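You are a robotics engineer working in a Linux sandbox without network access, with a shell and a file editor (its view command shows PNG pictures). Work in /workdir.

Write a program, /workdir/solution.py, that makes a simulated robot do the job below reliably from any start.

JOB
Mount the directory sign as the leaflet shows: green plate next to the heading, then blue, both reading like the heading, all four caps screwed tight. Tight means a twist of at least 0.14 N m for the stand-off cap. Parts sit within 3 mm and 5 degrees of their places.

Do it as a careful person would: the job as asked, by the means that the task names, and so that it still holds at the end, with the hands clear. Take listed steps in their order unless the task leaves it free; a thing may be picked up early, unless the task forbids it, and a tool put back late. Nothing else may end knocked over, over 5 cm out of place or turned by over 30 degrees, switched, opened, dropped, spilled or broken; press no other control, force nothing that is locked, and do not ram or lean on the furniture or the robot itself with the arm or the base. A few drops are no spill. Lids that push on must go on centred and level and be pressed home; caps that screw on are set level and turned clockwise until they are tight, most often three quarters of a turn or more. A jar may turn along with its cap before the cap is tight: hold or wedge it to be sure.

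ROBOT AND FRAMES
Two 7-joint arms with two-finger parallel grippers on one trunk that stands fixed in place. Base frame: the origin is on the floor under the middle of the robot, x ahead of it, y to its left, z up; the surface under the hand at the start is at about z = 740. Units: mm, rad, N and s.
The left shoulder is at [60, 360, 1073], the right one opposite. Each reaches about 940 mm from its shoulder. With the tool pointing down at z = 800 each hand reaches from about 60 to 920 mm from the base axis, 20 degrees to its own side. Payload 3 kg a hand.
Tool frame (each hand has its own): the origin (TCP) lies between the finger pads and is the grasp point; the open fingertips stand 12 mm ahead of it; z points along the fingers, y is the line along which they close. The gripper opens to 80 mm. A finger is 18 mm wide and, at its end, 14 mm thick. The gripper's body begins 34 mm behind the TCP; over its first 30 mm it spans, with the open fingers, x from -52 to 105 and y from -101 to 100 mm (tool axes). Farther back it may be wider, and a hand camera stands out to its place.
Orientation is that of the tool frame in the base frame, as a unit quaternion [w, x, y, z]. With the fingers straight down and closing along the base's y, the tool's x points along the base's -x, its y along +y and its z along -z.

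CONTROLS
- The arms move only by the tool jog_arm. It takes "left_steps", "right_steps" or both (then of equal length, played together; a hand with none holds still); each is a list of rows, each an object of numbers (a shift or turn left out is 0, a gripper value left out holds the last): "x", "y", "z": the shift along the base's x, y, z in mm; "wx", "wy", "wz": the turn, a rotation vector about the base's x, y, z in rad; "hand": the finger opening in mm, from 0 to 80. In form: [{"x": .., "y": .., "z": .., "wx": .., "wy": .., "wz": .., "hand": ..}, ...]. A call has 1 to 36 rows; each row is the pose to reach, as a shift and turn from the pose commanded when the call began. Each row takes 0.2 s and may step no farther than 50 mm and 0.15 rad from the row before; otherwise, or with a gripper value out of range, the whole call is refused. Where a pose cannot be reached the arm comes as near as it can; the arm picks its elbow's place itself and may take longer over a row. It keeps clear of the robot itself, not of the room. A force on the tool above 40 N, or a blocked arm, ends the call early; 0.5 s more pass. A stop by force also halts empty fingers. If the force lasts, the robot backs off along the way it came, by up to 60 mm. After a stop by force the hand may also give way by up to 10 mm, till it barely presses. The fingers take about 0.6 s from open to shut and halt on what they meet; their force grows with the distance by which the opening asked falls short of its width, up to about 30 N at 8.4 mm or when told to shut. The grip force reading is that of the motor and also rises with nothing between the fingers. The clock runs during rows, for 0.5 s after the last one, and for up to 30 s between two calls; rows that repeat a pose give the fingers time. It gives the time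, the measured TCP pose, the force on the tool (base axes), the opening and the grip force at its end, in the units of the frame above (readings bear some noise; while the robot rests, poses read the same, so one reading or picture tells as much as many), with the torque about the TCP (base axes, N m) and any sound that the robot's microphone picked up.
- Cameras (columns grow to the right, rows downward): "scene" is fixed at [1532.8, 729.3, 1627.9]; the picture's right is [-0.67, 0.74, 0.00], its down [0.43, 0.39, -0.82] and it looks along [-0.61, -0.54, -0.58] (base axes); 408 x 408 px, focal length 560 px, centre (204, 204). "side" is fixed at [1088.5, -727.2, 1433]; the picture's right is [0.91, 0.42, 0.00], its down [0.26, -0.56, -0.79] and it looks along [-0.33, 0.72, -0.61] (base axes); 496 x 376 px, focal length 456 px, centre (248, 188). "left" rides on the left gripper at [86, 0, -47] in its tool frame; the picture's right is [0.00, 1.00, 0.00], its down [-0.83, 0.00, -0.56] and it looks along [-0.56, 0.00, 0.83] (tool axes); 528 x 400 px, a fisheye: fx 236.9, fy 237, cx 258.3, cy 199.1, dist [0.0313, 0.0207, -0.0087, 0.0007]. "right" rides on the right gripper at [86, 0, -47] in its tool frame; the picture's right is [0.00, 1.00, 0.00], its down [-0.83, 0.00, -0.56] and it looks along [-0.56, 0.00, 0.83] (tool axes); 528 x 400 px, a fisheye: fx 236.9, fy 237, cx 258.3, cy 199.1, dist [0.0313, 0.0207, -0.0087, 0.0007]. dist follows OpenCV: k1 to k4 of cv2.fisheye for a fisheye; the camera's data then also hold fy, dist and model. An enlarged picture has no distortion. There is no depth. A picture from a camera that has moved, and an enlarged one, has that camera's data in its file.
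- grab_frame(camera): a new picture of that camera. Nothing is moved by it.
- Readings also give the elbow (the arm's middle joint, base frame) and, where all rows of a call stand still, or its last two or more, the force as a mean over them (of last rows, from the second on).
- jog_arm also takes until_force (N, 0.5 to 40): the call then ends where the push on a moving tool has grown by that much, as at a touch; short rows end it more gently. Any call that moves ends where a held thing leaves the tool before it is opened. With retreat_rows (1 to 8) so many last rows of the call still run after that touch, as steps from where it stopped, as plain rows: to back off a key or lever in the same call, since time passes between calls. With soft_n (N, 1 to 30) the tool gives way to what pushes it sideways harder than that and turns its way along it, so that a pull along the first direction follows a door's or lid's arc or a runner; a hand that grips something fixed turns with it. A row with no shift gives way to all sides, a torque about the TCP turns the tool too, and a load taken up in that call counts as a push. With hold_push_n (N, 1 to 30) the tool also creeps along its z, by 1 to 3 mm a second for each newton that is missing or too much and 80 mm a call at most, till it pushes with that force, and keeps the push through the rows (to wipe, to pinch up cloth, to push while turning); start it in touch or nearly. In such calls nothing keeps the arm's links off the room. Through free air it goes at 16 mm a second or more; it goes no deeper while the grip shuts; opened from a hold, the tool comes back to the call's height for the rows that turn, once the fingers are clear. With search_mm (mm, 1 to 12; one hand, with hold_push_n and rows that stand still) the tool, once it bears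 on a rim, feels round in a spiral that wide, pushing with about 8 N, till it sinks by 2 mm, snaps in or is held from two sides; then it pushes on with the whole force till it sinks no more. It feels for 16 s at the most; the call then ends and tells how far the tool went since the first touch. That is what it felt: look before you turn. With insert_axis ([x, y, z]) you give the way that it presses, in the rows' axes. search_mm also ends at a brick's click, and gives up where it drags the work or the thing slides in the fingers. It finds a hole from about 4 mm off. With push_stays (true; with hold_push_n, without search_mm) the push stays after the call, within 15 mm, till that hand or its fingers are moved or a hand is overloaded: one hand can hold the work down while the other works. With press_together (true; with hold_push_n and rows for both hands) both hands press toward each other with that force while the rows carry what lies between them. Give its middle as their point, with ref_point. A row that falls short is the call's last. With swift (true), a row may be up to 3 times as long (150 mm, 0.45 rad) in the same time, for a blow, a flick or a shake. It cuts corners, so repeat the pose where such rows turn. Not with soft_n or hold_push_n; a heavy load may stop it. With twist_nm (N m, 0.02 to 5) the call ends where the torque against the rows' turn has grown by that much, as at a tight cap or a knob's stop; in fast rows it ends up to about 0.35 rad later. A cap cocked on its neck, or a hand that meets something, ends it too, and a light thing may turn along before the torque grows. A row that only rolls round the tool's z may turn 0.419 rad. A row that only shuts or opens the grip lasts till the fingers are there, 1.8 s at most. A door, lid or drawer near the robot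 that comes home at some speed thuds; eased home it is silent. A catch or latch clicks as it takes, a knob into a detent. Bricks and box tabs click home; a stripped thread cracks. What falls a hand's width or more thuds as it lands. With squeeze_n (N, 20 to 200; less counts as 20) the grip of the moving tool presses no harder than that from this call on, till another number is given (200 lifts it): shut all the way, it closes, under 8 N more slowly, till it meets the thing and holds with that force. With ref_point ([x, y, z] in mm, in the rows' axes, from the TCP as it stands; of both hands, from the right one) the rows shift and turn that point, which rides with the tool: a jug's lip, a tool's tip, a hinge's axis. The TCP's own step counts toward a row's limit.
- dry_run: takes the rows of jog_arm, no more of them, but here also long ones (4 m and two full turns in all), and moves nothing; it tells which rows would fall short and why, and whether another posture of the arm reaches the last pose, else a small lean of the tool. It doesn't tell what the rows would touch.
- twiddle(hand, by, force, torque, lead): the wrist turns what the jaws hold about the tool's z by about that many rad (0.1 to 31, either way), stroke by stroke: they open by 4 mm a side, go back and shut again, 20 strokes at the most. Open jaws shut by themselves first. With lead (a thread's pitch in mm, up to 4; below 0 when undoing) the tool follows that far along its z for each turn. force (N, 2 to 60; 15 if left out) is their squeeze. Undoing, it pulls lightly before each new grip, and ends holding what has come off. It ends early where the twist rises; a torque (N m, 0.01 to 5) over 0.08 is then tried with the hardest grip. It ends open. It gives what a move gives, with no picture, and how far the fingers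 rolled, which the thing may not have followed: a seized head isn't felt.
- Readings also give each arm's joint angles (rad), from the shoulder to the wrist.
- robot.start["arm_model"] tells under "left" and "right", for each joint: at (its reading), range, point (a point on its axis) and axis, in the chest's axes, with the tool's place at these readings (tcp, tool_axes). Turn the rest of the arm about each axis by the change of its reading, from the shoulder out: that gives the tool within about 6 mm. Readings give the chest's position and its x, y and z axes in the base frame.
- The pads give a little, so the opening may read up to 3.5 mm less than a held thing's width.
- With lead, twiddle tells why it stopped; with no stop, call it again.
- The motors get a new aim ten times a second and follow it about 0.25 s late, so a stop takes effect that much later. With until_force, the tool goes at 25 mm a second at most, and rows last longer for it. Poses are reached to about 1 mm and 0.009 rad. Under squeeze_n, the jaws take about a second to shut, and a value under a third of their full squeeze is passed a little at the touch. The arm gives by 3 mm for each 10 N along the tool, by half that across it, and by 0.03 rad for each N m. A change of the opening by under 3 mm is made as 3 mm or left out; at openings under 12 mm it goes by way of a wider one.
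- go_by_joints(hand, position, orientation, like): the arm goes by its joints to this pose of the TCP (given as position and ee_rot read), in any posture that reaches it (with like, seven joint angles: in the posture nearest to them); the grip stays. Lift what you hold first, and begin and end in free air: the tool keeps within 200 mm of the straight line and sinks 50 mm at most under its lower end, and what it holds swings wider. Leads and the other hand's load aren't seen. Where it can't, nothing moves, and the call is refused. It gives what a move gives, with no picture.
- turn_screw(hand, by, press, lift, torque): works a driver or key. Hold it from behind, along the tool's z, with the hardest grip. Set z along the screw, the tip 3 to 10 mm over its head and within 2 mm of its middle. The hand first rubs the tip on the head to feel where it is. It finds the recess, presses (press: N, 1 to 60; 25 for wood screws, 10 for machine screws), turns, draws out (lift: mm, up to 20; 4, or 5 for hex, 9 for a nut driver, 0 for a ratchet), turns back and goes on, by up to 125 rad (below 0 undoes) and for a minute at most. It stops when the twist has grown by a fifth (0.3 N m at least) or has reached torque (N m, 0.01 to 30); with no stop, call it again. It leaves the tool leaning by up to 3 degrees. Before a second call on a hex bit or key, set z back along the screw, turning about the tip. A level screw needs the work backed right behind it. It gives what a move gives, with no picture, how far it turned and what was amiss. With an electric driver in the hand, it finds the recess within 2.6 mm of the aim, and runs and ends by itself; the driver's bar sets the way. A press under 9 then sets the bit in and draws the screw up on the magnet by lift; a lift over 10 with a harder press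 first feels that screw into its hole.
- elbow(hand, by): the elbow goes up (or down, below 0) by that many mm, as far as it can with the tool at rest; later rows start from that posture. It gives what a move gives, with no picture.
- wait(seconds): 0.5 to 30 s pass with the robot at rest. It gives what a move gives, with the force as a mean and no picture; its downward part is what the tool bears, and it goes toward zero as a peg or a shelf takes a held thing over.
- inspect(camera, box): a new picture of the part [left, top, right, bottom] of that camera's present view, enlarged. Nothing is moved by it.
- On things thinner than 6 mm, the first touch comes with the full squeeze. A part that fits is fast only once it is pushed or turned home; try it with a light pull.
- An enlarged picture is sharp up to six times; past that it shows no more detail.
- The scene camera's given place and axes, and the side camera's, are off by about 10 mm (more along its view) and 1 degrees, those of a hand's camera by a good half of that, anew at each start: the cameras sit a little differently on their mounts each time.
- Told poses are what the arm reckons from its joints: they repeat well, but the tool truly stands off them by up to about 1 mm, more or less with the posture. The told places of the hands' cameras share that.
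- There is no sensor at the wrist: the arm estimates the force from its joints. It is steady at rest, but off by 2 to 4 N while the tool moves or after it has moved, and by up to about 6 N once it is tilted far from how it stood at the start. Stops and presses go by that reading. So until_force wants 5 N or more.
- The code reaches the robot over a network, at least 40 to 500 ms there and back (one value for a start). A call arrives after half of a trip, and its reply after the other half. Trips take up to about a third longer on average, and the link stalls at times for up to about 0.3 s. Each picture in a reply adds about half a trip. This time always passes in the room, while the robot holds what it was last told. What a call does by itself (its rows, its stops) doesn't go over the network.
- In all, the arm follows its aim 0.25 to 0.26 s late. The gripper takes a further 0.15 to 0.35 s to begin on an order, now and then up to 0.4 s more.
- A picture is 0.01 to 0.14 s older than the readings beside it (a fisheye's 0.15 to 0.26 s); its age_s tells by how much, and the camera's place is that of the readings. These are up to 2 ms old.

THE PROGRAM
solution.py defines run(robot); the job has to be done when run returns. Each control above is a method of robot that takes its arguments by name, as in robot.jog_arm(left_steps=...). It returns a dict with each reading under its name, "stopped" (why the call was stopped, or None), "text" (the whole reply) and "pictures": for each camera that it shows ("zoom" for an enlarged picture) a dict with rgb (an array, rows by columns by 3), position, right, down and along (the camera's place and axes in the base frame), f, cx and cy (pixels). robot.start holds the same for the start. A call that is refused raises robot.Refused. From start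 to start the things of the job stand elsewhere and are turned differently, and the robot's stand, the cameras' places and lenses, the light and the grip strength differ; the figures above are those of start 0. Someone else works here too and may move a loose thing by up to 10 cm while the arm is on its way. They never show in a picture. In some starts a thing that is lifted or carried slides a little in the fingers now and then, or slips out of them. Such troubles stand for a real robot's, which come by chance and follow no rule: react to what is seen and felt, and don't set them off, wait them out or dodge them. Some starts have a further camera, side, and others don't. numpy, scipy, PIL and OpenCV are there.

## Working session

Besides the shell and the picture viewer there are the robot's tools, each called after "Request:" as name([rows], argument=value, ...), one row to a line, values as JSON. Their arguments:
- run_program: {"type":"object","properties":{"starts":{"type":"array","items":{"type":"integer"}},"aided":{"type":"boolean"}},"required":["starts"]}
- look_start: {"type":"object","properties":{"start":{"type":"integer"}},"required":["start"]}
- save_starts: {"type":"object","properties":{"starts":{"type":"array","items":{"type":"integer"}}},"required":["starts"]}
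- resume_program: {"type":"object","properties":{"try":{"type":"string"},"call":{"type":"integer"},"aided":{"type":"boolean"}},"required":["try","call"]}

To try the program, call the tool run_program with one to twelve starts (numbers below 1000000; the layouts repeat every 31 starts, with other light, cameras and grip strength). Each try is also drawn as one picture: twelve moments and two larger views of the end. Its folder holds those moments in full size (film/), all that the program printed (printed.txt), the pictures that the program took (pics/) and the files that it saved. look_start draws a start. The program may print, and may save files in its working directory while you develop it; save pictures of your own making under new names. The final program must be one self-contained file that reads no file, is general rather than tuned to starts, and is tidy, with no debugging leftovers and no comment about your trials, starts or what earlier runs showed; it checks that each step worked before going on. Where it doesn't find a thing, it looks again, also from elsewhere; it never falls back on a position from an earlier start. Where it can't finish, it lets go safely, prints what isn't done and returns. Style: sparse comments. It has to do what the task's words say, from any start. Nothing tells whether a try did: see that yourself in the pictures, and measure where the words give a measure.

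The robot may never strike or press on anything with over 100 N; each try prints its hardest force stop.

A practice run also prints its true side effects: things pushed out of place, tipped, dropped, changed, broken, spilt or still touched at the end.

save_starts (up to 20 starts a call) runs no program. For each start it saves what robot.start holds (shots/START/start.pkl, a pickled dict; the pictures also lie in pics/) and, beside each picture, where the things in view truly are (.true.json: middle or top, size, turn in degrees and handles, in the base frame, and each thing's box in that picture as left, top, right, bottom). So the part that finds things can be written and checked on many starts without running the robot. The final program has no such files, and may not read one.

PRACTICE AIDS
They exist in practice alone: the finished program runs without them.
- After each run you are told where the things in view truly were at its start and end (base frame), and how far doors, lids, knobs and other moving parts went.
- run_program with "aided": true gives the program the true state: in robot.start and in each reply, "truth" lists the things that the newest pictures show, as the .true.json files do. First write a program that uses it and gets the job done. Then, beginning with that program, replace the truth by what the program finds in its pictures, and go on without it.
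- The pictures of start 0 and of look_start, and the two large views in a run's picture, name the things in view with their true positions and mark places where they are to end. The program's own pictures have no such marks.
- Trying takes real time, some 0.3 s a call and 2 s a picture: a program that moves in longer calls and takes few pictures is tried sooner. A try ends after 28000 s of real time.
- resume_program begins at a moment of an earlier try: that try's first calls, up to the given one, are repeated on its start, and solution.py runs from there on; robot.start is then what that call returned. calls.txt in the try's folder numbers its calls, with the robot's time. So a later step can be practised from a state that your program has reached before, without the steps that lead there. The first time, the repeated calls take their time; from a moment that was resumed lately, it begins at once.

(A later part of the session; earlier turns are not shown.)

```bash
cd /workdir && ls && cat mk && wc -l src/*.py && cat src/p1_base.py src/p2_view.py
```

```text
b1.py
dev.py
e1.py
e2.py
e3.py
e4.py
e5.py
e6.py
lay.py
mk
mont.py
pics
runs
sh.py
shots
solution.py
src
start0
t1.py
t2.py
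t3.py
t4.py
t5.py
t6.py
tile.py
v
vis0.py
xb.py
#!/bin/sh
# mk: final build; mk d: with logging
cat src/p*.py > solution.py
[ "$1" = d ] && cat dbg.py >> solution.py
[ -n "$2" ] && cat $2 >> solution.py
python3 -m py_compile solution.py && wc -l solution.py
  166 src/p1_base.py
  218 src/p2_view.py
  205 src/p3_survey.py
  115 src/p4_close.py
  118 src/p5_world.py
  252 src/p6_arm.py
  186 src/p7_plan.py
  414 src/p8_job.py
 1674 total
"""Mounts the directory sign in the leaflet's order: barrels, green plate, blue plate, caps.

Units are mm, rad, N and s, in the robot's base frame. A frame is a pair (origin, axes).
"""
from dataclasses import dataclass
from itertools import groupby, product

import cv2
import numpy as np
from scipy.optimize import least_squares
from scipy.spatial.transform import Rotation

X, Y, Z = np.eye(3)

TABLE = 740.0
BOARD_TOP = TABLE + 6
RAIL_TOP = TABLE + 18
PANEL_TOP = TABLE + 16.8
BARREL_TOP = PANEL_TOP + 20
PLATE_TOP = BARREL_TOP + 5
STUD_TOP = PANEL_TOP + 32

BOARD_HALF = np.array([150.0, 125.0])
RAIL_SPAN, RAIL_HALF = 80.0, np.array([5.0, 92.0])
PANEL_HALF = np.array([140.0, 98.0])
PLATE_HALF = np.array([125.0, 27.0, 2.5])
RULE_ROW, RULE_HALF = 58.0, np.array([125.0, 1.2])
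STUD_SPAN, STUD_RADIUS = 108.0, 3.0
PLATE_ROW = {"green": 18.0, "blue": -58.0}
ARROW_SIDE = {"green": 1, "blue": -1}
STUDS = [np.array([side * STUD_SPAN, row, 0]) for row in PLATE_ROW.values() for side in (-1, 1)]
LEAFLET_HALF, LEAFLET_HEIGHT, LEAFLET_LEAN, LEAFLET_DEPTH = 210.0, 265.0, 135.0, 193.0


@dataclass(frozen=True)
class Kind:
    name: str
    radius: float
    height: float
    chamfer: float
    bore: float


BARREL = Kind("barrel", 9.3, 20.0, 0.4, 3.5)
CAP = Kind("cap", 10.85, 14.0, 1.0, 3.2)


class Miss(Exception):
    """A step did not work out and may be tried again."""


class Stuck(Exception):
    """A step did not work out in several tries."""


def unit(v):
    return v / np.linalg.norm(v, axis=-1, keepdims=True)


def turn(rotvec):
    return cv2.Rodrigues(np.asarray(rotvec, float))[0]


def rotvec(R):
    return Rotation.from_matrix(R).as_rotvec()


def swing(a, b):
    """The shortest turn that takes the direction a to b."""
    normal = np.cross(a, b)
    sine = np.linalg.norm(normal)
    return normal / sine * np.arctan2(sine, a @ b) if sine > 1e-9 else np.pi * X * (a @ b < 0)


def wrap(angle):
    return (angle + np.pi) % (2 * np.pi) - np.pi


def heading(v):
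    return np.arctan2(v[1], v[0])


def level(angle):
    return np.array([np.cos(angle), np.sin(angle), 0.0])


def at_height(p, z):
    return np.array([p[0], p[1], z])


def apart(a, b):
    return np.hypot(a[0] - b[0], a[1] - b[1])


def flat_frame(x, y, yaw, z):
    return np.array([x, y, z], float), turn(yaw * Z)


def to_world(frame, points):
    return frame[0] + np.asarray(points) @ frame[1].T


def to_local(frame, points):
    return (np.asarray(points) - frame[0]) @ frame[1]


def compose(frame, inner):
    return to_world(frame, inner[0]), frame[1] @ inner[1]


def relative(frame, outer):
    return to_local(frame, outer[0]), frame[1].T @ outer[1]


def shifted(frame, by):
    return frame[0] + by, frame[1]


def nudged(frame, x):
    """The frame after a shift x[:3] and a turn x[3:6], both along its own axes."""
    return compose(frame, (x[:3], turn(x[3:6])))


def grid(*axes):
    return np.stack(np.meshgrid(*axes, indexing="ij"), -1).reshape(-1, len(axes)).astype(float)


def corners(half):
    return grid(*[(-h, h) for h in half])


def crosses_box(eye, points, low, high):
    """Whether the lines of sight from eye to the points pass through a box."""
    ray = points - eye
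    ray = np.where(np.abs(ray) < 1e-9, 1e-9, ray)
    a, b = (np.asarray(low) - eye) / ray, (np.asarray(high) - eye) / ray
    enter, leave = np.minimum(a, b).max(-1), np.maximum(a, b).min(-1)
    return (enter < leave) & (enter < 1) & (leave > 0)


@dataclass(eq=False)
class Part:
    """A barrel or cap; a cap's axis points from its bore to its closed top."""
    kind: Kind
    centre: np.ndarray
    axis: np.ndarray

    @property
    def tilt(self):
        return np.arccos(np.clip(self.axis[2], -1, 1))

    @property
    def foot(self):
        return self.centre - self.axis * self.kind.height / 2

    @property
    def half_height(self):
        return self.kind.height / 2 * abs(self.axis[2]) + self.kind.radius * np.sin(self.tilt)

    def placed(self, frame):
        return Part(self.kind, to_world(frame, self.centre), frame[1] @ self.axis)

    def seen_from(self, frame):
        return Part(self.kind, to_local(frame, self.centre), self.axis @ frame[1])


# ---------------------------------------------------------------- pictures and edge fitting

class Camera:
    """A hand camera at one moment; mount is how it sits off its told place, in its own axes."""

    def __init__(self, picture, told, tool, opening, mount):
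        self.focal = np.array([picture["f"], picture.get("fy", picture["f"])])
        self.middle = np.array([picture["cx"], picture["cy"]]) - 0.5
        self.dist = picture["dist"] if picture.get("model") == "fisheye" else None
        self.size = np.array(picture["rgb"].shape[1::-1])
        self.told, self.tool, self.opening = told, tool, opening
        self.blockers = []
        self.correct(mount)

    def correct(self, mount):
        self.eye, self.axes = nudged(self.told, mount)

    def pixels(self, points):
        return project((points - self.eye) @ self.axes, self.focal, self.dist) + self.middle

    def scale(self, point):
        return self.focal[0] / max((point - self.eye) @ self.axes[:, 2], 1)

    def sees(self, points, border=3):
        q = self.pixels(points)
        seen = np.all((q > border) & (q < self.size - 1 - border), -1)
        if self.dist is not None:
            seen &= np.linalg.norm(q - self.middle, axis=-1) < 1.1 * self.focal[0]
        eye, local = to_local(self.tool, self.eye), to_local(self.tool, points)
        local[..., 1] = np.abs(local[..., 1])
        gap = self.opening / 2
        for low, high in (([-10, gap - 0.7, -14], [10, gap + 16, 13]),
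                          ([-13, gap + 3, -40], [13, gap + 32, -10]),
                          ([-55, -110, -120], [34, 110, -33])):
            seen &= ~crosses_box(eye * [1, 0, 1], local, low, high)
        for frame, half in self.blockers:
            seen &= ~crosses_box(to_local(frame, self.eye), to_local(frame, points), -half, half)
        return seen


class View(Camera):
    def __init__(self, picture, tool, opening, mount):
        super().__init__(picture, told_frame(picture), tool, opening, mount)
        self.smooth = cv2.GaussianBlur(picture["rgb"].astype(np.float32), (0, 0), 0.8)
        self.fields = {}

    def colours(self, points):
        return sample(self.smooth, self.pixels(points))

    def field(self, blur):
        if blur not in self.fields:
            self.fields[blur] = edge_field(self.smooth, blur)
        return self.fields[blur]


def told_frame(picture):
    u, _, vt = np.linalg.svd([picture[key] for key in ("right", "down", "along")])
    return np.array(picture["position"], float), (u @ vt).T


def edge_field(image, blur):
    """Edge direction as a doubled angle, with a length that levels off at 1 for clear edges."""
    soft = cv2.GaussianBlur(image, (0, 0), blur)
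    gx, gy = (cv2.Sobel(soft, -1, *order) * (blur + 0.5) / 8 for order in ((1, 0), (0, 1)))
    xx, yy, xy = (gx * gx).sum(2), (gy * gy).sum(2), (gx * gy).sum(2)
    return np.dstack([xx - yy, 2 * xy]) / (xx + yy + 30)[..., None]


def project(rays, focal, dist):
    if dist is None:
        return focal * rays[..., :2] / np.maximum(rays[..., 2:], 1e-3)
    off = np.maximum(np.linalg.norm(rays[..., :2], axis=-1, keepdims=True), 1e-9)
    angle = np.minimum(np.arctan2(off, rays[..., 2:]), 1.7)
    return focal * rays[..., :2] / off * angle * (1 + sum(k * angle ** (2 * i + 2) for i, k in enumerate(dist)))


def sample(image, pixels):
    flat = np.clip(pixels, -2, 4000).reshape(-1, 2).astype(np.float32)
    rows = np.resize(flat, (len(flat) // 1024 + 1, 1024, 2))
    values = cv2.remap(image, rows, None, cv2.INTER_LINEAR, borderMode=cv2.BORDER_REPLICATE)
    return values.reshape(rows.size // 2, -1)[:len(flat)].reshape(*pixels.shape[:-1], -1)


# An outline is an array of rows [point, tangent, weight]; hidden edges have the weight 0.

def segment(a, b, count, weight=1.0):
    points = a + (b - a) * (np.arange(count)[:, None] + 0.5) / count
    return np.c_[points, np.tile(np.r_[unit(b - a), weight], (count, 1))]


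def arc(centre, u, v, radius, start, end, count, weight=1.0):
    a = start + (end - start) * (np.arange(count)[:, None] + 0.5) / count
    return np.c_[centre + radius * (np.cos(a) * u + np.sin(a) * v), np.cos(a) * v - np.sin(a) * u,
                 np.full(count, weight)]


def facing(eye, point, axis, radius):
    """Axes across a cylinder, the first toward the eye, and the half angle of its visible side."""
    toward = eye - point - axis * ((eye - point) @ axis) + 1e-6
    u = unit(toward)
    return u, np.cross(axis, u), np.arccos(min(radius / np.linalg.norm(toward), 0.999))


def flanks(foot, top, u, v, radius, half, count, weight=1.0):
    sides = (radius * (np.cos(half) * u + side * np.sin(half) * v) for side in (-1, 1))
    return [segment(foot + side, top + side, count, weight * (half > 0.5)) for side in sides]


def part_outline(part, eye):
    kind, axis = part.kind, part.axis
    u, v, half = facing(eye, part.centre, axis, kind.radius)
    ends = [part.centre + side * axis * (kind.height / 2 - kind.chamfer * (side > 0 or kind is BARREL))
            for side in (-1, 1)]
    rows = flanks(*ends, u, v, kind.radius, half, 8)
    for side, end in zip((-1, 1), ends):
        face = part.centre + side * axis * kind.height / 2
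        shown = side * (unit(eye - face) @ axis) > 0.12
        bevel = kind.chamfer * (side > 0 or kind is BARREL)
        rows.append(arc(end, u, v, kind.radius, -half, half, 14, float(half > 0.5 and (not shown or kind is CAP))))
        rows.append(arc(face, u, v, kind.radius - bevel, 0, 2 * np.pi, 28, float(shown)))
        rows.append(arc(face, u, v, kind.bore, 0, 2 * np.pi, 12, float(shown and (side < 0 or kind is BARREL))))
    return np.vstack(rows)


def stud_outline(tip, floor, eye):
    u, v, half = facing(eye, tip, Z, STUD_RADIUS)
    foot = at_height(tip, tip[2] - STUD_TOP + floor)
    return np.vstack(flanks(foot, tip - Z, u, v, STUD_RADIUS, half, 10)
                     + [arc(foot, u, v, STUD_RADIUS, -1.2, 1.2, 6, float(floor == PANEL_TOP and half > 1)),
                        arc(tip, u, v, STUD_RADIUS - 1, 0, 2 * np.pi, 14)])


def rule_outline(panel):
    rows = []
    for side in (-1, 1):
        row = RULE_ROW + side * RULE_HALF[1]
        rows.append(segment(*to_world(panel, [[-RULE_HALF[0], row, 0], [RULE_HALF[0], row, 0]]), 30))
        end = side * RULE_HALF[0]
        rows.append(segment(*to_world(panel, [[end, RULE_ROW - 0.4, 0], [end, RULE_ROW + 0.4, 0]]), 3))
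    return np.vstack(rows)


def rim_outline(frame, half, eye, count, sign=1):
    """The silhouette of a slab seen from above; frame lies in its middle."""
    rows, local = [], to_local(frame, eye)
    for a, b in ((0, 1), (1, 0)):
        for side in (-1, 1):
            ends = np.zeros((2, 3))
            ends[:, a], ends[:, b] = side * half[a], (half[b] - 5) * np.array([-1, 1])
            ends[:, 2] = half[2] * (-1 if side * local[a] > half[a] else 1)
            rows.append(segment(*to_world(frame, ends), int(count * half[b] / half[0]) + 2))
    return np.vstack(rows)


def plate_outline(plate, eye):
    holes = to_world(plate, [[side * STUD_SPAN, 0, PLATE_HALF[2]] for side in (-1, 1)])
    return np.vstack([rim_outline(plate, PLATE_HALF, eye, 50)]
                     + [arc(hole, *plate[1].T[:2], 4.0, 0, 2 * np.pi, 24) for hole in holes])


def normals(view, outline):
    q = view.pixels(outline[:, :3])
    along = unit(view.pixels(outline[:, :3] + 0.1 * outline[:, 3:6]) - q + 1e-12)
    return q, along[:, ::-1] * [-1, 1]


def support(view, outline, blur, shifts=np.zeros((1, 3))):
    """For each shift of the outline, its summed agreement with the picture's edges; and the points' count."""
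    outline = outline[(outline[:, 6] > 0) & view.sees(outline[:, :3])]
    if not len(outline):
        return np.zeros(len(shifts)), 0
    n = normals(view, outline)[1]
    doubled = np.c_[n[:, 0] ** 2 - n[:, 1] ** 2, 2 * n[:, 0] * n[:, 1]]
    found = sample(view.field(blur), view.pixels(outline[:, :3] + shifts[:, None]))
    return (found * doubled).sum((1, 2)), len(outline)


def nearest_edges(view, outline, reach):
    q, n = normals(view, outline)
    steps = np.arange(-reach - 1, reach + 1.01, 0.5)
    lines = q[:, None] + steps[:, None] * n[:, None]
    profile = sum(sample(view.smooth, lines + k * (n[:, ::-1] * [1, -1])[:, None]) for k in (-1.2, 0, 1.2)) / 3
    slope = np.linalg.norm(profile[:, 2:] - profile[:, :-2], axis=2)
    before, here, after, steps = slope[:, :-2], slope[:, 1:-1], slope[:, 2:], steps[2:-2]
    merit = (here >= before) * (here >= after) * here / (here + 10) * np.exp(-0.5 * (steps / reach) ** 2)
    best = np.arange(len(q)), merit.argmax(1)
    a, b, c = before[best], here[best], after[best]
    offset = steps[best[1]] + np.clip(0.25 * (a - c) / np.minimum(a - 2 * b + c, -1e-6), -0.5, 0.5)
    weight = outline[:, 6] * view.sees(outline[:, :3], reach + 2)
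    return q + offset[:, None] * n, n, weight * (merit[best] > 0) * (b > 2) * b / (b + 10), weight


def fit_edges(views, model, guess, spread, reaches):
    """Fits the parameters of model(x, view) to the edges; also gives the share of the outline that was found."""
    x, spread = np.array(guess, float), np.array(spread, float)
    free = np.flatnonzero(spread)
    for reach in reaches:
        matches = [nearest_edges(view, model(x, view), reach) for view in views]
        weight, visible = (np.concatenate([m[i] for m in matches]) for i in (2, 3))

        def residuals(y):
            return np.concatenate([((view.pixels(model(y, view)[:, :3]) - m[0]) * m[1]).sum(1)
                                   for view, m in zip(views, matches)])

        error = residuals(x)
        jacobian = np.stack([(residuals(x + 1e-3 * spread * (np.arange(len(x)) == i)) - error) * 1e3
                             for i in free], 1)
        weight = weight * (np.abs(jacobian).max(1) < 3e3)
        step, drift = np.zeros(len(free)), (x - guess)[free] / spread[free]
        for _ in range(6):
            w = weight / (1 + ((error + jacobian @ step) / (0.3 * reach)) ** 2)
            step = -np.linalg.solve(jacobian.T @ (jacobian * w[:, None]) + np.eye(len(free)),
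                                    jacobian.T @ (w * error) + drift)
        x[free] += step * spread[free]
    found = (weight > 0.25) & (np.abs(residuals(x)) < 0.6 * reaches[-1])
    return x, found.sum() / max(visible.sum(), 12)
```

```bash
cd /workdir && cat src/p3_survey.py
```

```text
# ---------------------------------------------------------------- finding things on the table

CELL = 3.0
CHART_X, CHART_Y = np.arange(260, 1080, CELL), np.arange(-640, 640, CELL)


class Chart:
    """Views redrawn as seen from straight above at one height, in colours relative to the table's."""

    def __init__(self, views, z):
        self.points = grid(CHART_X, CHART_Y, [z]).reshape(len(CHART_X), len(CHART_Y), 3)
        self.layers = []
        for view in views:
            seen = cv2.erode(view.sees(self.points).astype(np.uint8), np.ones((5, 5))) > 0
            weight = seen * unit(view.eye - self.points)[..., 2] ** 4
            colour = view.colours(self.points) + 2
            self.layers.append((weight, colour / table_colour(colour[seen])))
        self.cover = sum(weight for weight, _ in self.layers)
        self.edges = [self.mean(lambda colour: edge_field(100 * colour, 1.2)[..., i]) for i in (0, 1)]

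    def mean(self, feature):
        total = sum(weight * feature(colour) for weight, colour in self.layers)
        return (total / (self.cover + 0.01)).astype(np.float32)

    def search(self, lines, mask, inside, outside, yaws, count, allowed=lambda yaw: 1):
        """The best places (score, x, y, yaw) for a shape with edges on the lines and the mask only inside."""
        best, best_yaw = np.full(mask.shape, -np.inf), np.zeros(mask.shape)
        half = int(np.linalg.norm(np.vstack([lines[:, :3], inside, outside]), axis=1).max() / CELL) + 2

        def gather(image, points, weights):
            kernel = np.zeros((2 * half + 1,) * 2, np.float32)
            np.add.at(kernel, tuple(np.rint(points[:, :2] / CELL).astype(int).T + half), weights / len(points))
            return cv2.filter2D(image, -1, kernel, borderType=cv2.BORDER_CONSTANT)

        for yaw in yaws:
            R = turn(yaw * Z).T
            doubled = 2 * (heading(lines[:, 3:].T) + yaw)
            score = (gather(self.edges[0], lines[:, :3] @ R, np.cos(doubled))
                     - gather(self.edges[1], lines[:, :3] @ R, np.sin(doubled))
                     + gather(mask, inside @ R, 1.0) - gather(mask, outside @ R, 0.7)) * allowed(yaw)
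            best_yaw[score > best] = yaw
            best = np.maximum(best, score)
        return [(best[at], *self.points[at][:2], best_yaw[at]) for at in peaks(best, count, 100)]

    def rectangles(self, half, mask, count=1):
        inside = grid(*(np.linspace(8 - h, h - 8, 14) for h in half), [0])
        return self.search(border(half), mask, inside, border(half + 10)[:, :3], np.radians(range(0, 180, 2)), count)


def table_colour(colours):
    tint, middle = np.log(colours[:, ::2] / colours[:, 1:2]), np.zeros(2)
    for _ in range(8):
        distance = np.linalg.norm(tint - middle, axis=1)
        near = distance <= max(0.15, np.quantile(distance, 0.05))
        middle = np.median(tint[near], 0)
    return np.median(colours[near], 0)


def tints(colour):
    return np.log(colour[..., 0] / colour[..., 1]), np.log(colour[..., 2] / colour[..., 1]), colour.mean(-1)


def is_board(colour):
    red, blue, light = tints(colour)
    return (red > 0.1) & (blue < -1.35 * red) & (blue > -0.9) & (light > 0.95)


def is_panel(colour):
    red, blue, _ = tints(colour)
    return (red > 0.08) & (blue < -0.04) & ~is_board(colour)


def is_paper(colour):
    red, blue, light = tints(colour)
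    return (light > 1.1) & (np.abs(red - 0.05) < 0.15) & (np.abs(blue + 0.1) < 0.22)


def is_plate(colour, name):
    red, blue, _ = tints(colour)
    return (red < -0.15) & (blue < 0) if name == "green" else (red < 0) & (blue > 0.2)


def peaks(score, count, spacing):
    score, found = score.astype(np.float32), []
    for _ in range(count):
        found.append(np.unravel_index(score.argmax(), score.shape))
        cv2.circle(score, (int(found[-1][1]), int(found[-1][0])), int(spacing / CELL), -9, -1)
    return found


def border(half):
    ring = np.array([[1, 1, 0], [-1, 1, 0], [-1, -1, 0], [1, -1, 0], [1, 1, 0]]) * np.r_[half, 0]
    return np.vstack([segment(a, b, int(np.linalg.norm(b - a) / 4)) for a, b in zip(ring, ring[1:])])


def fit_flat(views, frame, outline, reaches):
    """Refines the place and turn of something that lies flat; outline takes a frame and the eye."""
    x, share = fit_edges(views, lambda x, view: outline(nudged(frame, x), view.eye), np.zeros(6),
                         [10, 10, 0, 0, 0, 0.05], reaches)
    return nudged(frame, x), share


def slab_outline(half, thickness):
    return lambda top, eye: rim_outline(shifted(top, -thickness / 2 * Z), np.r_[half, thickness / 2], eye, 40)


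def find_panel(views, before):
    """The panel's frame lies in the middle of its face, with y toward the heading."""
    chart = Chart(views, PANEL_TOP - 3)
    mask = chart.mean(lambda colour: is_panel(colour) | is_plate(colour, "green") | is_plate(colour, "blue"))
    score, x, y, yaw = chart.rectangles(PANEL_HALF, mask)[0]
    if score < 0.9:
        raise Miss("the panel is not to be seen")
    outline = slab_outline(PANEL_HALF, PANEL_TOP - TABLE)
    panel, _ = fit_flat(views, flat_frame(x, y, yaw, PANEL_TOP), outline, (6, 4, 3, 2))
    choices = [panel, compose(panel, flat_frame(0, 0, np.pi, 0))]
    if before is not None:
        return max(choices, key=lambda choice: choice[1][:, 0] @ before[1][:, 0])
    lettering = [max(heading_contrast(view, choice) for view in views) for choice in choices]
    if max(lettering) < 1.5 * min(lettering):
        raise Miss("the panel's heading is not to be seen")
    return choices[np.argmax(lettering)]


def heading_contrast(view, panel):
    points = to_world(panel, grid(np.arange(-60, 61, 2), np.arange(66, 87, 2), [0]))
    return np.ptp(np.quantile(view.colours(points)[:, 1], [0.1, 0.9])) * view.sees(points).all()


def find_boards(views):
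    chart = Chart(views, BOARD_TOP)
    mask = chart.mean(lambda colour: is_board(colour) | is_plate(colour, "green") | is_plate(colour, "blue"))
    outline = slab_outline(BOARD_HALF, BOARD_TOP - TABLE)
    return [fit_flat(views, flat_frame(x, y, yaw, BOARD_TOP), outline, (5, 3, 2))[0]
            for score, x, y, yaw in chart.rectangles(BOARD_HALF, mask, 2) if score > 0.7]


def leaflet_outline(leaflet, _):
    """The leaflet's frame lies in the middle of its lower edge, with x pointing out of its face."""
    low, high = (to_world(leaflet, [[x, -LEAFLET_HALF, z], [x, LEAFLET_HALF, z]])
                 for x, z in ((0, 0), (-LEAFLET_LEAN, LEAFLET_HEIGHT)))
    return np.vstack([segment(*low, 50), segment(*high, 20), segment(low[0], high[0], 30), segment(low[1], high[1], 30)])


def find_leaflet(views, panel):
    chart = Chart(views, TABLE + 1)
    along = np.linspace(8 - LEAFLET_HALF, LEAFLET_HALF - 8, 50)
    outside = np.vstack([grid([9, 16], along, [0]), grid(np.linspace(-12, 0, 10), [-235, -222, 222, 235], [0])])

    def faces_panel(yaw):
        offset = (panel[0] - chart.points) @ turn(yaw * Z)
        return (np.abs(offset[..., 0] - 270) < 180) & (np.abs(offset[..., 1]) < 250)

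    places = chart.search(segment(-LEAFLET_HALF * Y, LEAFLET_HALF * Y, 100), chart.mean(is_paper),
                          grid([-12, -6], along, [0]), outside, np.radians(range(0, 360, 3)), 4, faces_panel)
    guesses = [compose(flat_frame(x, y, yaw, TABLE + 1), flat_frame(0, slide, 0, 0))
               for _, x, y, yaw in places for slide in range(-120, 121, 6)]
    guess = max(guesses, key=lambda frame: sum(support(v, leaflet_outline(frame, v.eye), 2.5)[0][0] for v in views))
    leaflet, share = fit_flat(views, guess, leaflet_outline, (8, 6, 4, 3, 2))
    if share < 0.25:
        raise Miss("the leaflet is not to be seen")
    return leaflet


def find_plate(views, name):
    """A first guess of a plate's frame; it may be half a turn off."""
    chart = Chart(views, RAIL_TOP + 3)
    score, x, y, yaw = chart.rectangles(PLATE_HALF[:2], chart.mean(lambda colour: is_plate(colour, name)))[0]
    if score < 0.7:
        raise Miss(f"the {name} plate is not to be seen")
    return flat_frame(x, y, yaw, RAIL_TOP + PLATE_HALF[2])


def turn_to_read(views, plate, name):
    """Turns a plate's frame so that x runs in its reading direction, as its arrow tells."""
    u, v = np.meshgrid(np.arange(44.0, 104), np.arange(-21.0, 22), indexing="ij")
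    arrow = (u > 60) & (np.abs(v) < np.where(u < 74, 5, 89 - u))
    arrow = cv2.GaussianBlur(arrow.astype(np.float32), (0, 0), 1.5)[5:-5, 3:-3]
    match = {1: 0, -1: 0}
    for side in match:
        points = to_world(plate, np.dstack([side * u, v, np.full_like(u, PLATE_HALF[2])]))
        for view in views:
            if view.sees(points).all():
                red = view.colours(points)[..., 0]
                ink = red - red[:, [1, 2, -3, -2]].mean(1, keepdims=True)
                match[side] = max(match[side], cv2.matchTemplate(ink, arrow, cv2.TM_CCOEFF_NORMED).max())
    side = max(match, key=match.get)
    if match[side] < max(0.8, match[-side] + 0.08):
        raise Miss(f"the {name} plate's arrow is not to be seen")
    return compose(plate, flat_frame(0, 0, np.pi * (side != ARROW_SIDE[name]), 0))


def find_blobs(views, unlikely, count):
    """Spots that differ from their surroundings, the clearest first."""
    chart = Chart(views, BOARD_TOP + 7)

    def oddness(colour):
        image = np.clip(110 * colour, 0, 255).astype(np.uint8)
        odd = np.minimum(np.linalg.norm(image - cv2.medianBlur(image, 17).astype(np.float32), axis=2), 70)
        return cv2.GaussianBlur(cv2.morphologyEx(odd, cv2.MORPH_OPEN, np.ones((2, 2)), anchor=(0, 0)), (0, 0), 1.7)

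    score = chart.mean(oddness) * (1 - unlikely(chart.points))
    return [chart.points[at] for at in peaks(score, count, 24) if score[at] > 6]
```

```bash
cd /workdir && cat src/p4_close.py src/p5_world.py
```

```text
# ---------------------------------------------------------------- measuring from close by

FINE = (10, 7, 5, 4, 3)


def match(view, outline):
    total, count = support(view, outline, 1.5)
    return total[0] / max(count, 20)


def best_shift(view, outline, radius, axes=(X, Y)):
    """The shift within a plane at which the outline agrees best with the picture, and how well."""
    scale = view.scale(outline[:, :3].mean(0))
    step = max(0.7, 1.5 / scale, radius / 15)
    shifts = grid(*[np.arange(-radius, radius + 0.1, step)] * 2) @ np.array(axes)
    total, count = support(view, outline, round(max(0.45 * step * scale, 1)), shifts)
    return shifts[total.argmax()], total.max() / max(count, 20)


def fit_part(view, part, spread, axes=np.eye(3)):
    def varied(x):
        return Part(part.kind, part.centre + axes @ x[:3], turn(axes @ x[3:]) @ part.axis)

    return varied(fit_edges([view], lambda x, _: part_outline(varied(x), view.eye), np.zeros(6), spread, FINE)[0])


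def best_part(view, guesses, radius, spread, axes=np.eye(3), plane=(X, Y)):
    found = []
    for guess in guesses:
        shift, score = best_shift(view, part_outline(guess, view.eye), radius, plane)
        found.append((score, Part(guess.kind, guess.centre + shift, guess.axis)))
    fits = [fit_part(view, part, spread, axes) for _, part in sorted(found, key=lambda f: -f[0])[:6]]
    part = max(fits, key=lambda fit: match(view, part_outline(fit, view.eye)))
    return part if match(view, part_outline(part, view.eye)) > 0.5 else None


def find_part(view, spot, kinds, floor):
    """The barrel or cap that stands, leans or lies near a spot; floor gives the heights under points."""
    ring = [level(angle) for angle in np.radians(range(0, 360, 15))]
    guesses = []
    for kind in kinds:
        axes = [Z] + [unit(Z + 0.4 * way) for way in ring[::3]] + (ring[:12] if kind is BARREL else ring[::2] + [-Z])
        for axis in axes:
            guess = Part(kind, spot, axis)
            guesses.append(Part(kind, at_height(spot, floor(spot) + guess.half_height), axis))
    part = best_part(view, guesses, 14, [3, 3, 4, 0.2, 0.2, 0.2])
    if part is None:
        return None
    if part.kind is BARREL and part.axis[2] < 0:
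        part.axis = -part.axis
    if part.tilt > 0.15:
        return part
    heights = floor(part.centre + 6 * np.array(ring)) + part.kind.height / 2
    height = heights[np.abs(heights - part.centre[2]).argmin()]
    centre = view.eye + (part.centre - view.eye) * (height - view.eye[2]) / (part.centre[2] - view.eye[2])
    return fit_part(view, Part(part.kind, centre, Z), [1, 1, 0, 0, 0, 0])


def find_held(view, expected):
    """The part between the fingers, which may have slid or turned there."""
    axes = view.tool[1]
    guesses = [Part(expected.kind, expected.centre, turn(angle * axes[:, 1]) @ expected.axis)
               for angle in (0, -0.15, 0.15, -0.3, 0.3, -0.5, 0.5)]
    part = best_part(view, guesses, 9, [2, 0.5, 2, 0.01, 0.15, 0.01], axes, axes.T[::2])
    if part is None:
        raise Miss(f"the {expected.kind.name} is not to be seen between the fingers")
    return part


def find_stud(view, tip, floor):
    shift, _ = best_shift(view, stud_outline(tip, floor, view.eye), 12)
    x, _ = fit_edges([view], lambda x, _: stud_outline(tip + x, floor, view.eye), shift, [1, 1, 0], FINE)
    if match(view, stud_outline(tip + x, floor, view.eye)) < 0.5:
        raise Miss("the stud is not where it was")
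    return tip + x


def fit_plate(views, plate, spread, reaches):
    x, share = fit_edges(views, lambda x, view: plate_outline(nudged(plate, x), view.eye), np.zeros(6), spread, reaches)
    return nudged(plate, x) if share > 0.55 else None


def panel_outline(panel, floors, eye):
    tips = to_world(panel, STUDS) + (STUD_TOP - PANEL_TOP) * Z
    return np.vstack([rule_outline(panel)] + [stud_outline(tip, floor, eye) for tip, floor in zip(tips, floors)])


def fit_mount(far, near, panel):
    """How a camera sits on its mount, from views of the bare panel with the hand turned different ways."""
    def placed(x, view):
        view.correct(x[:6])
        return nudged(panel, x[6:])

    def outline(x, view):
        return panel_outline(placed(x, view), [PANEL_TOP] * 4, view.eye)

    def errors(y):
        off = [(view.pixels(to_world(placed(y * spread, view), STUDS)) - q) * w[:, None] for view, q, w in marks]
        return np.r_[y, np.ravel(off)]

    spread = np.array([6, 6, 14, 0.012, 0.012, 0.012, 8, 8, 0.5, 0, 0, 0.03])
    rim = slab_outline(PANEL_HALF, PANEL_TOP - TABLE)
    x, _ = fit_edges(far, lambda x, view: rim(placed(x, view), view.eye), np.zeros(12), spread, (8, 6, 4, 3, 2, 2))
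    marks = []
    for view in far + near:
        shift, score = best_shift(view, outline(x, view), 18) if view in near else (0, 0.5)
        points = to_world(placed(x, view), STUDS) + shift
        marks.append((view, view.pixels(points), view.sees(points) * max(score, 0) / view.scale(points.mean(0)) ** 0.5))
    x = least_squares(errors, x / np.maximum(spread, 1e-9), loss="soft_l1").x * spread
    x, share = fit_edges(near, outline, x, spread, (10, 8, 6, 5, 4, 3, 3))
    if share < 0.5:
        raise Miss("the panel's studs are not to be seen clearly")
    return x[:6], nudged(panel, x[6:] * [1, 1, 0, 1, 1, 1])


# ---------------------------------------------------------------- what is known of the table

DIRECTIONS = unit(np.delete(grid(*[(-1, 0, 1)] * 3), 13, 0))
SLAB_WEIGHT = 5


def hull(frame, points):
    """Planes round some points; the greatest distance from a plane is at most that from their hull."""
    faces = DIRECTIONS @ frame[1].T
    return np.c_[faces, -(to_world(frame, points) @ faces.T).max(0)]


def cylinder_hull(centre, axis, radius, height):
    rims = [radius * level(a) + z * Z for a in np.arange(8) * np.pi / 4 for z in (-height / 2, height / 2)]
    return hull((centre, turn(swing(Z, axis))), rims)


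def slab(top, half, thickness):
    return shifted(top, -thickness / 2 * Z), np.r_[half, thickness / 2]


class Obstacles:
    """Gives the room left round spheres. Slabs may be passed closely, so room to them counts several times."""

    def __init__(self, slabs, hulls):
        self.planes = np.array([hull(frame, corners(half)) for frame, half in slabs] + hulls, np.float32)
        self.planes = self.planes.reshape(-1, len(DIRECTIONS), 4)
        self.weights = np.array([SLAB_WEIGHT] * len(slabs) + [1] * len(hulls))

    def distances(self, points):
        return (self.planes @ np.c_[points, np.ones(len(points))].T.astype(np.float32)).max(1)

    def room(self, spheres):
        to_table = SLAB_WEIGHT * (spheres[:, 2] - spheres[:, 3] - TABLE)
        return np.vstack([to_table, (self.distances(spheres[:, :3]) - spheres[:, 3]) * self.weights[:, None]]).min()


class World:
    def __init__(self):
        self.panel = self.leaflet = self.rack = None
        self.leaflet_margin = 25
        self.boards, self.parts = [], []
        self.plates = {}
        self.mounted = []
        self.filled = {BARREL: set(), CAP: set()}

    def stud(self, index, z=STUD_TOP):
        return at_height(to_world(self.panel, STUDS[index]), z)

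    def stud_floor(self, index):
        if list(PLATE_ROW)[index // 2] in self.mounted:
            return PLATE_TOP
        return BARREL_TOP if index in self.filled[BARREL] else PANEL_TOP

    def plate_seat(self, name):
        return compose(self.panel, flat_frame(0, PLATE_ROW[name], 0, BARREL_TOP + PLATE_HALF[2] - PANEL_TOP))

    def leaflet_face(self):
        middle = np.array([-LEAFLET_LEAN, 0, LEAFLET_HEIGHT]) / 2
        frame = compose(self.leaflet, (middle, turn(swing(Z, unit(middle)))))
        return frame, np.array([1, LEAFLET_HALF, np.linalg.norm(middle)])

    def slabs(self, skip=None):
        slabs = [slab(board, BOARD_HALF, BOARD_TOP - TABLE) for board in self.boards]
        if self.rack is not None:
            slabs += [slab(compose(self.rack, flat_frame(side * RAIL_SPAN, 0, 0, RAIL_TOP - BOARD_TOP)), RAIL_HALF, 12)
                      for side in (-1, 1)]
        if self.panel is not None and skip != "panel":
            slabs.append(slab(self.panel, PANEL_HALF, PANEL_TOP - TABLE))
            slabs += [(self.plate_seat(name), PLATE_HALF) for name in self.mounted]
        return slabs + [(frame, PLATE_HALF) for name, frame in self.plates.items() if name != skip]

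    def obstacles(self, skip=None):
        """All but skip, which is a part, a stud's index, a plate's name or the panel."""
        hulls = [cylinder_hull(p.centre, p.axis, p.kind.radius, p.kind.height) for p in self.parts if p is not skip]
        if self.panel is not None and skip != "panel":
            for index in set(range(4)) - {skip}:
                radius, height = (CAP.radius, 43) if index in self.filled[BARREL] else (STUD_RADIUS, 33)
                hulls.append(cylinder_hull(self.stud(index, PANEL_TOP + height / 2), Z, radius, height))
        if self.leaflet is not None:
            face, _ = self.leaflet_face()
            side = [[0, 0, 0], [-LEAFLET_LEAN, 0, LEAFLET_HEIGHT], [-LEAFLET_DEPTH, 0, 0]]
            points = to_world(self.leaflet, np.vstack([side + sign * LEAFLET_HALF * Y for sign in (-1, 1)]))
            hulls.append(hull(face, to_local(face, points)) - [0, 0, 0, self.leaflet_margin])
        return Obstacles(self.slabs(skip), hulls)

    def floor(self, points):
        height = np.full(np.shape(points)[:-1], TABLE)
        for frame, half in self.slabs():
            over = np.all(np.abs(to_local(frame, points)[..., :2]) < half[:2], -1)
            height = np.where(over, np.maximum(height, frame[0][2] + half[2]), height)
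        return height

    def clutter(self, points):
        """From 0 to 1: how likely a blob there is something other than a loose barrel or cap."""
        def within(frame, half, margin):
            return np.all(np.abs(to_local(frame, points)[..., :2]) < half[:2] + margin, -1)

        middle = np.mean([board[0] for board in self.boards] + [self.panel[0]], 0)
        doubt = [0.85 * within(self.panel, PANEL_HALF, -2), 0.7 * ~within((middle, np.eye(3)), np.array([360, 480]), 0),
                 within(shifted(self.leaflet, -200 * self.leaflet[1][:, 0]), np.array([200, LEAFLET_HALF]), 4)]
        doubt += [0.9 * within(frame, PLATE_HALF, 12) for frame in self.plates.values()]
        doubt += [0.9 * within(self.plate_seat(name), PLATE_HALF, 20) for name in self.mounted]
        doubt += [0.8 * within(self.rack, BOARD_HALF, 6)] if self.rack is not None else []
        doubt += [apart(points.T, self.stud(index)).T < 14 for index in range(4)]
        return np.max(doubt, 0)

    def free_spots(self):
        """Level places with room round them, on or between the boards."""
        middle = np.mean([board[0] for board in self.boards] or [self.panel[0]], 0)
        spots = at_height(middle, 0) + grid(np.arange(-160, 161, 20), np.arange(-400, 401, 20), [0])
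        ring = np.array([24 * level(angle) for angle in np.arange(12) * np.pi / 6])
        spots[:, 2] = self.floor(spots)
        spots = spots[(self.floor(spots[:, None] + ring) == spots[:, 2:]).all(1) & (spots[:, 2] < RAIL_TOP)]
        obstacles = self.obstacles()
        return spots[obstacles.distances(spots + 10 * Z)[obstacles.weights == 1].min(0) > 38]
```

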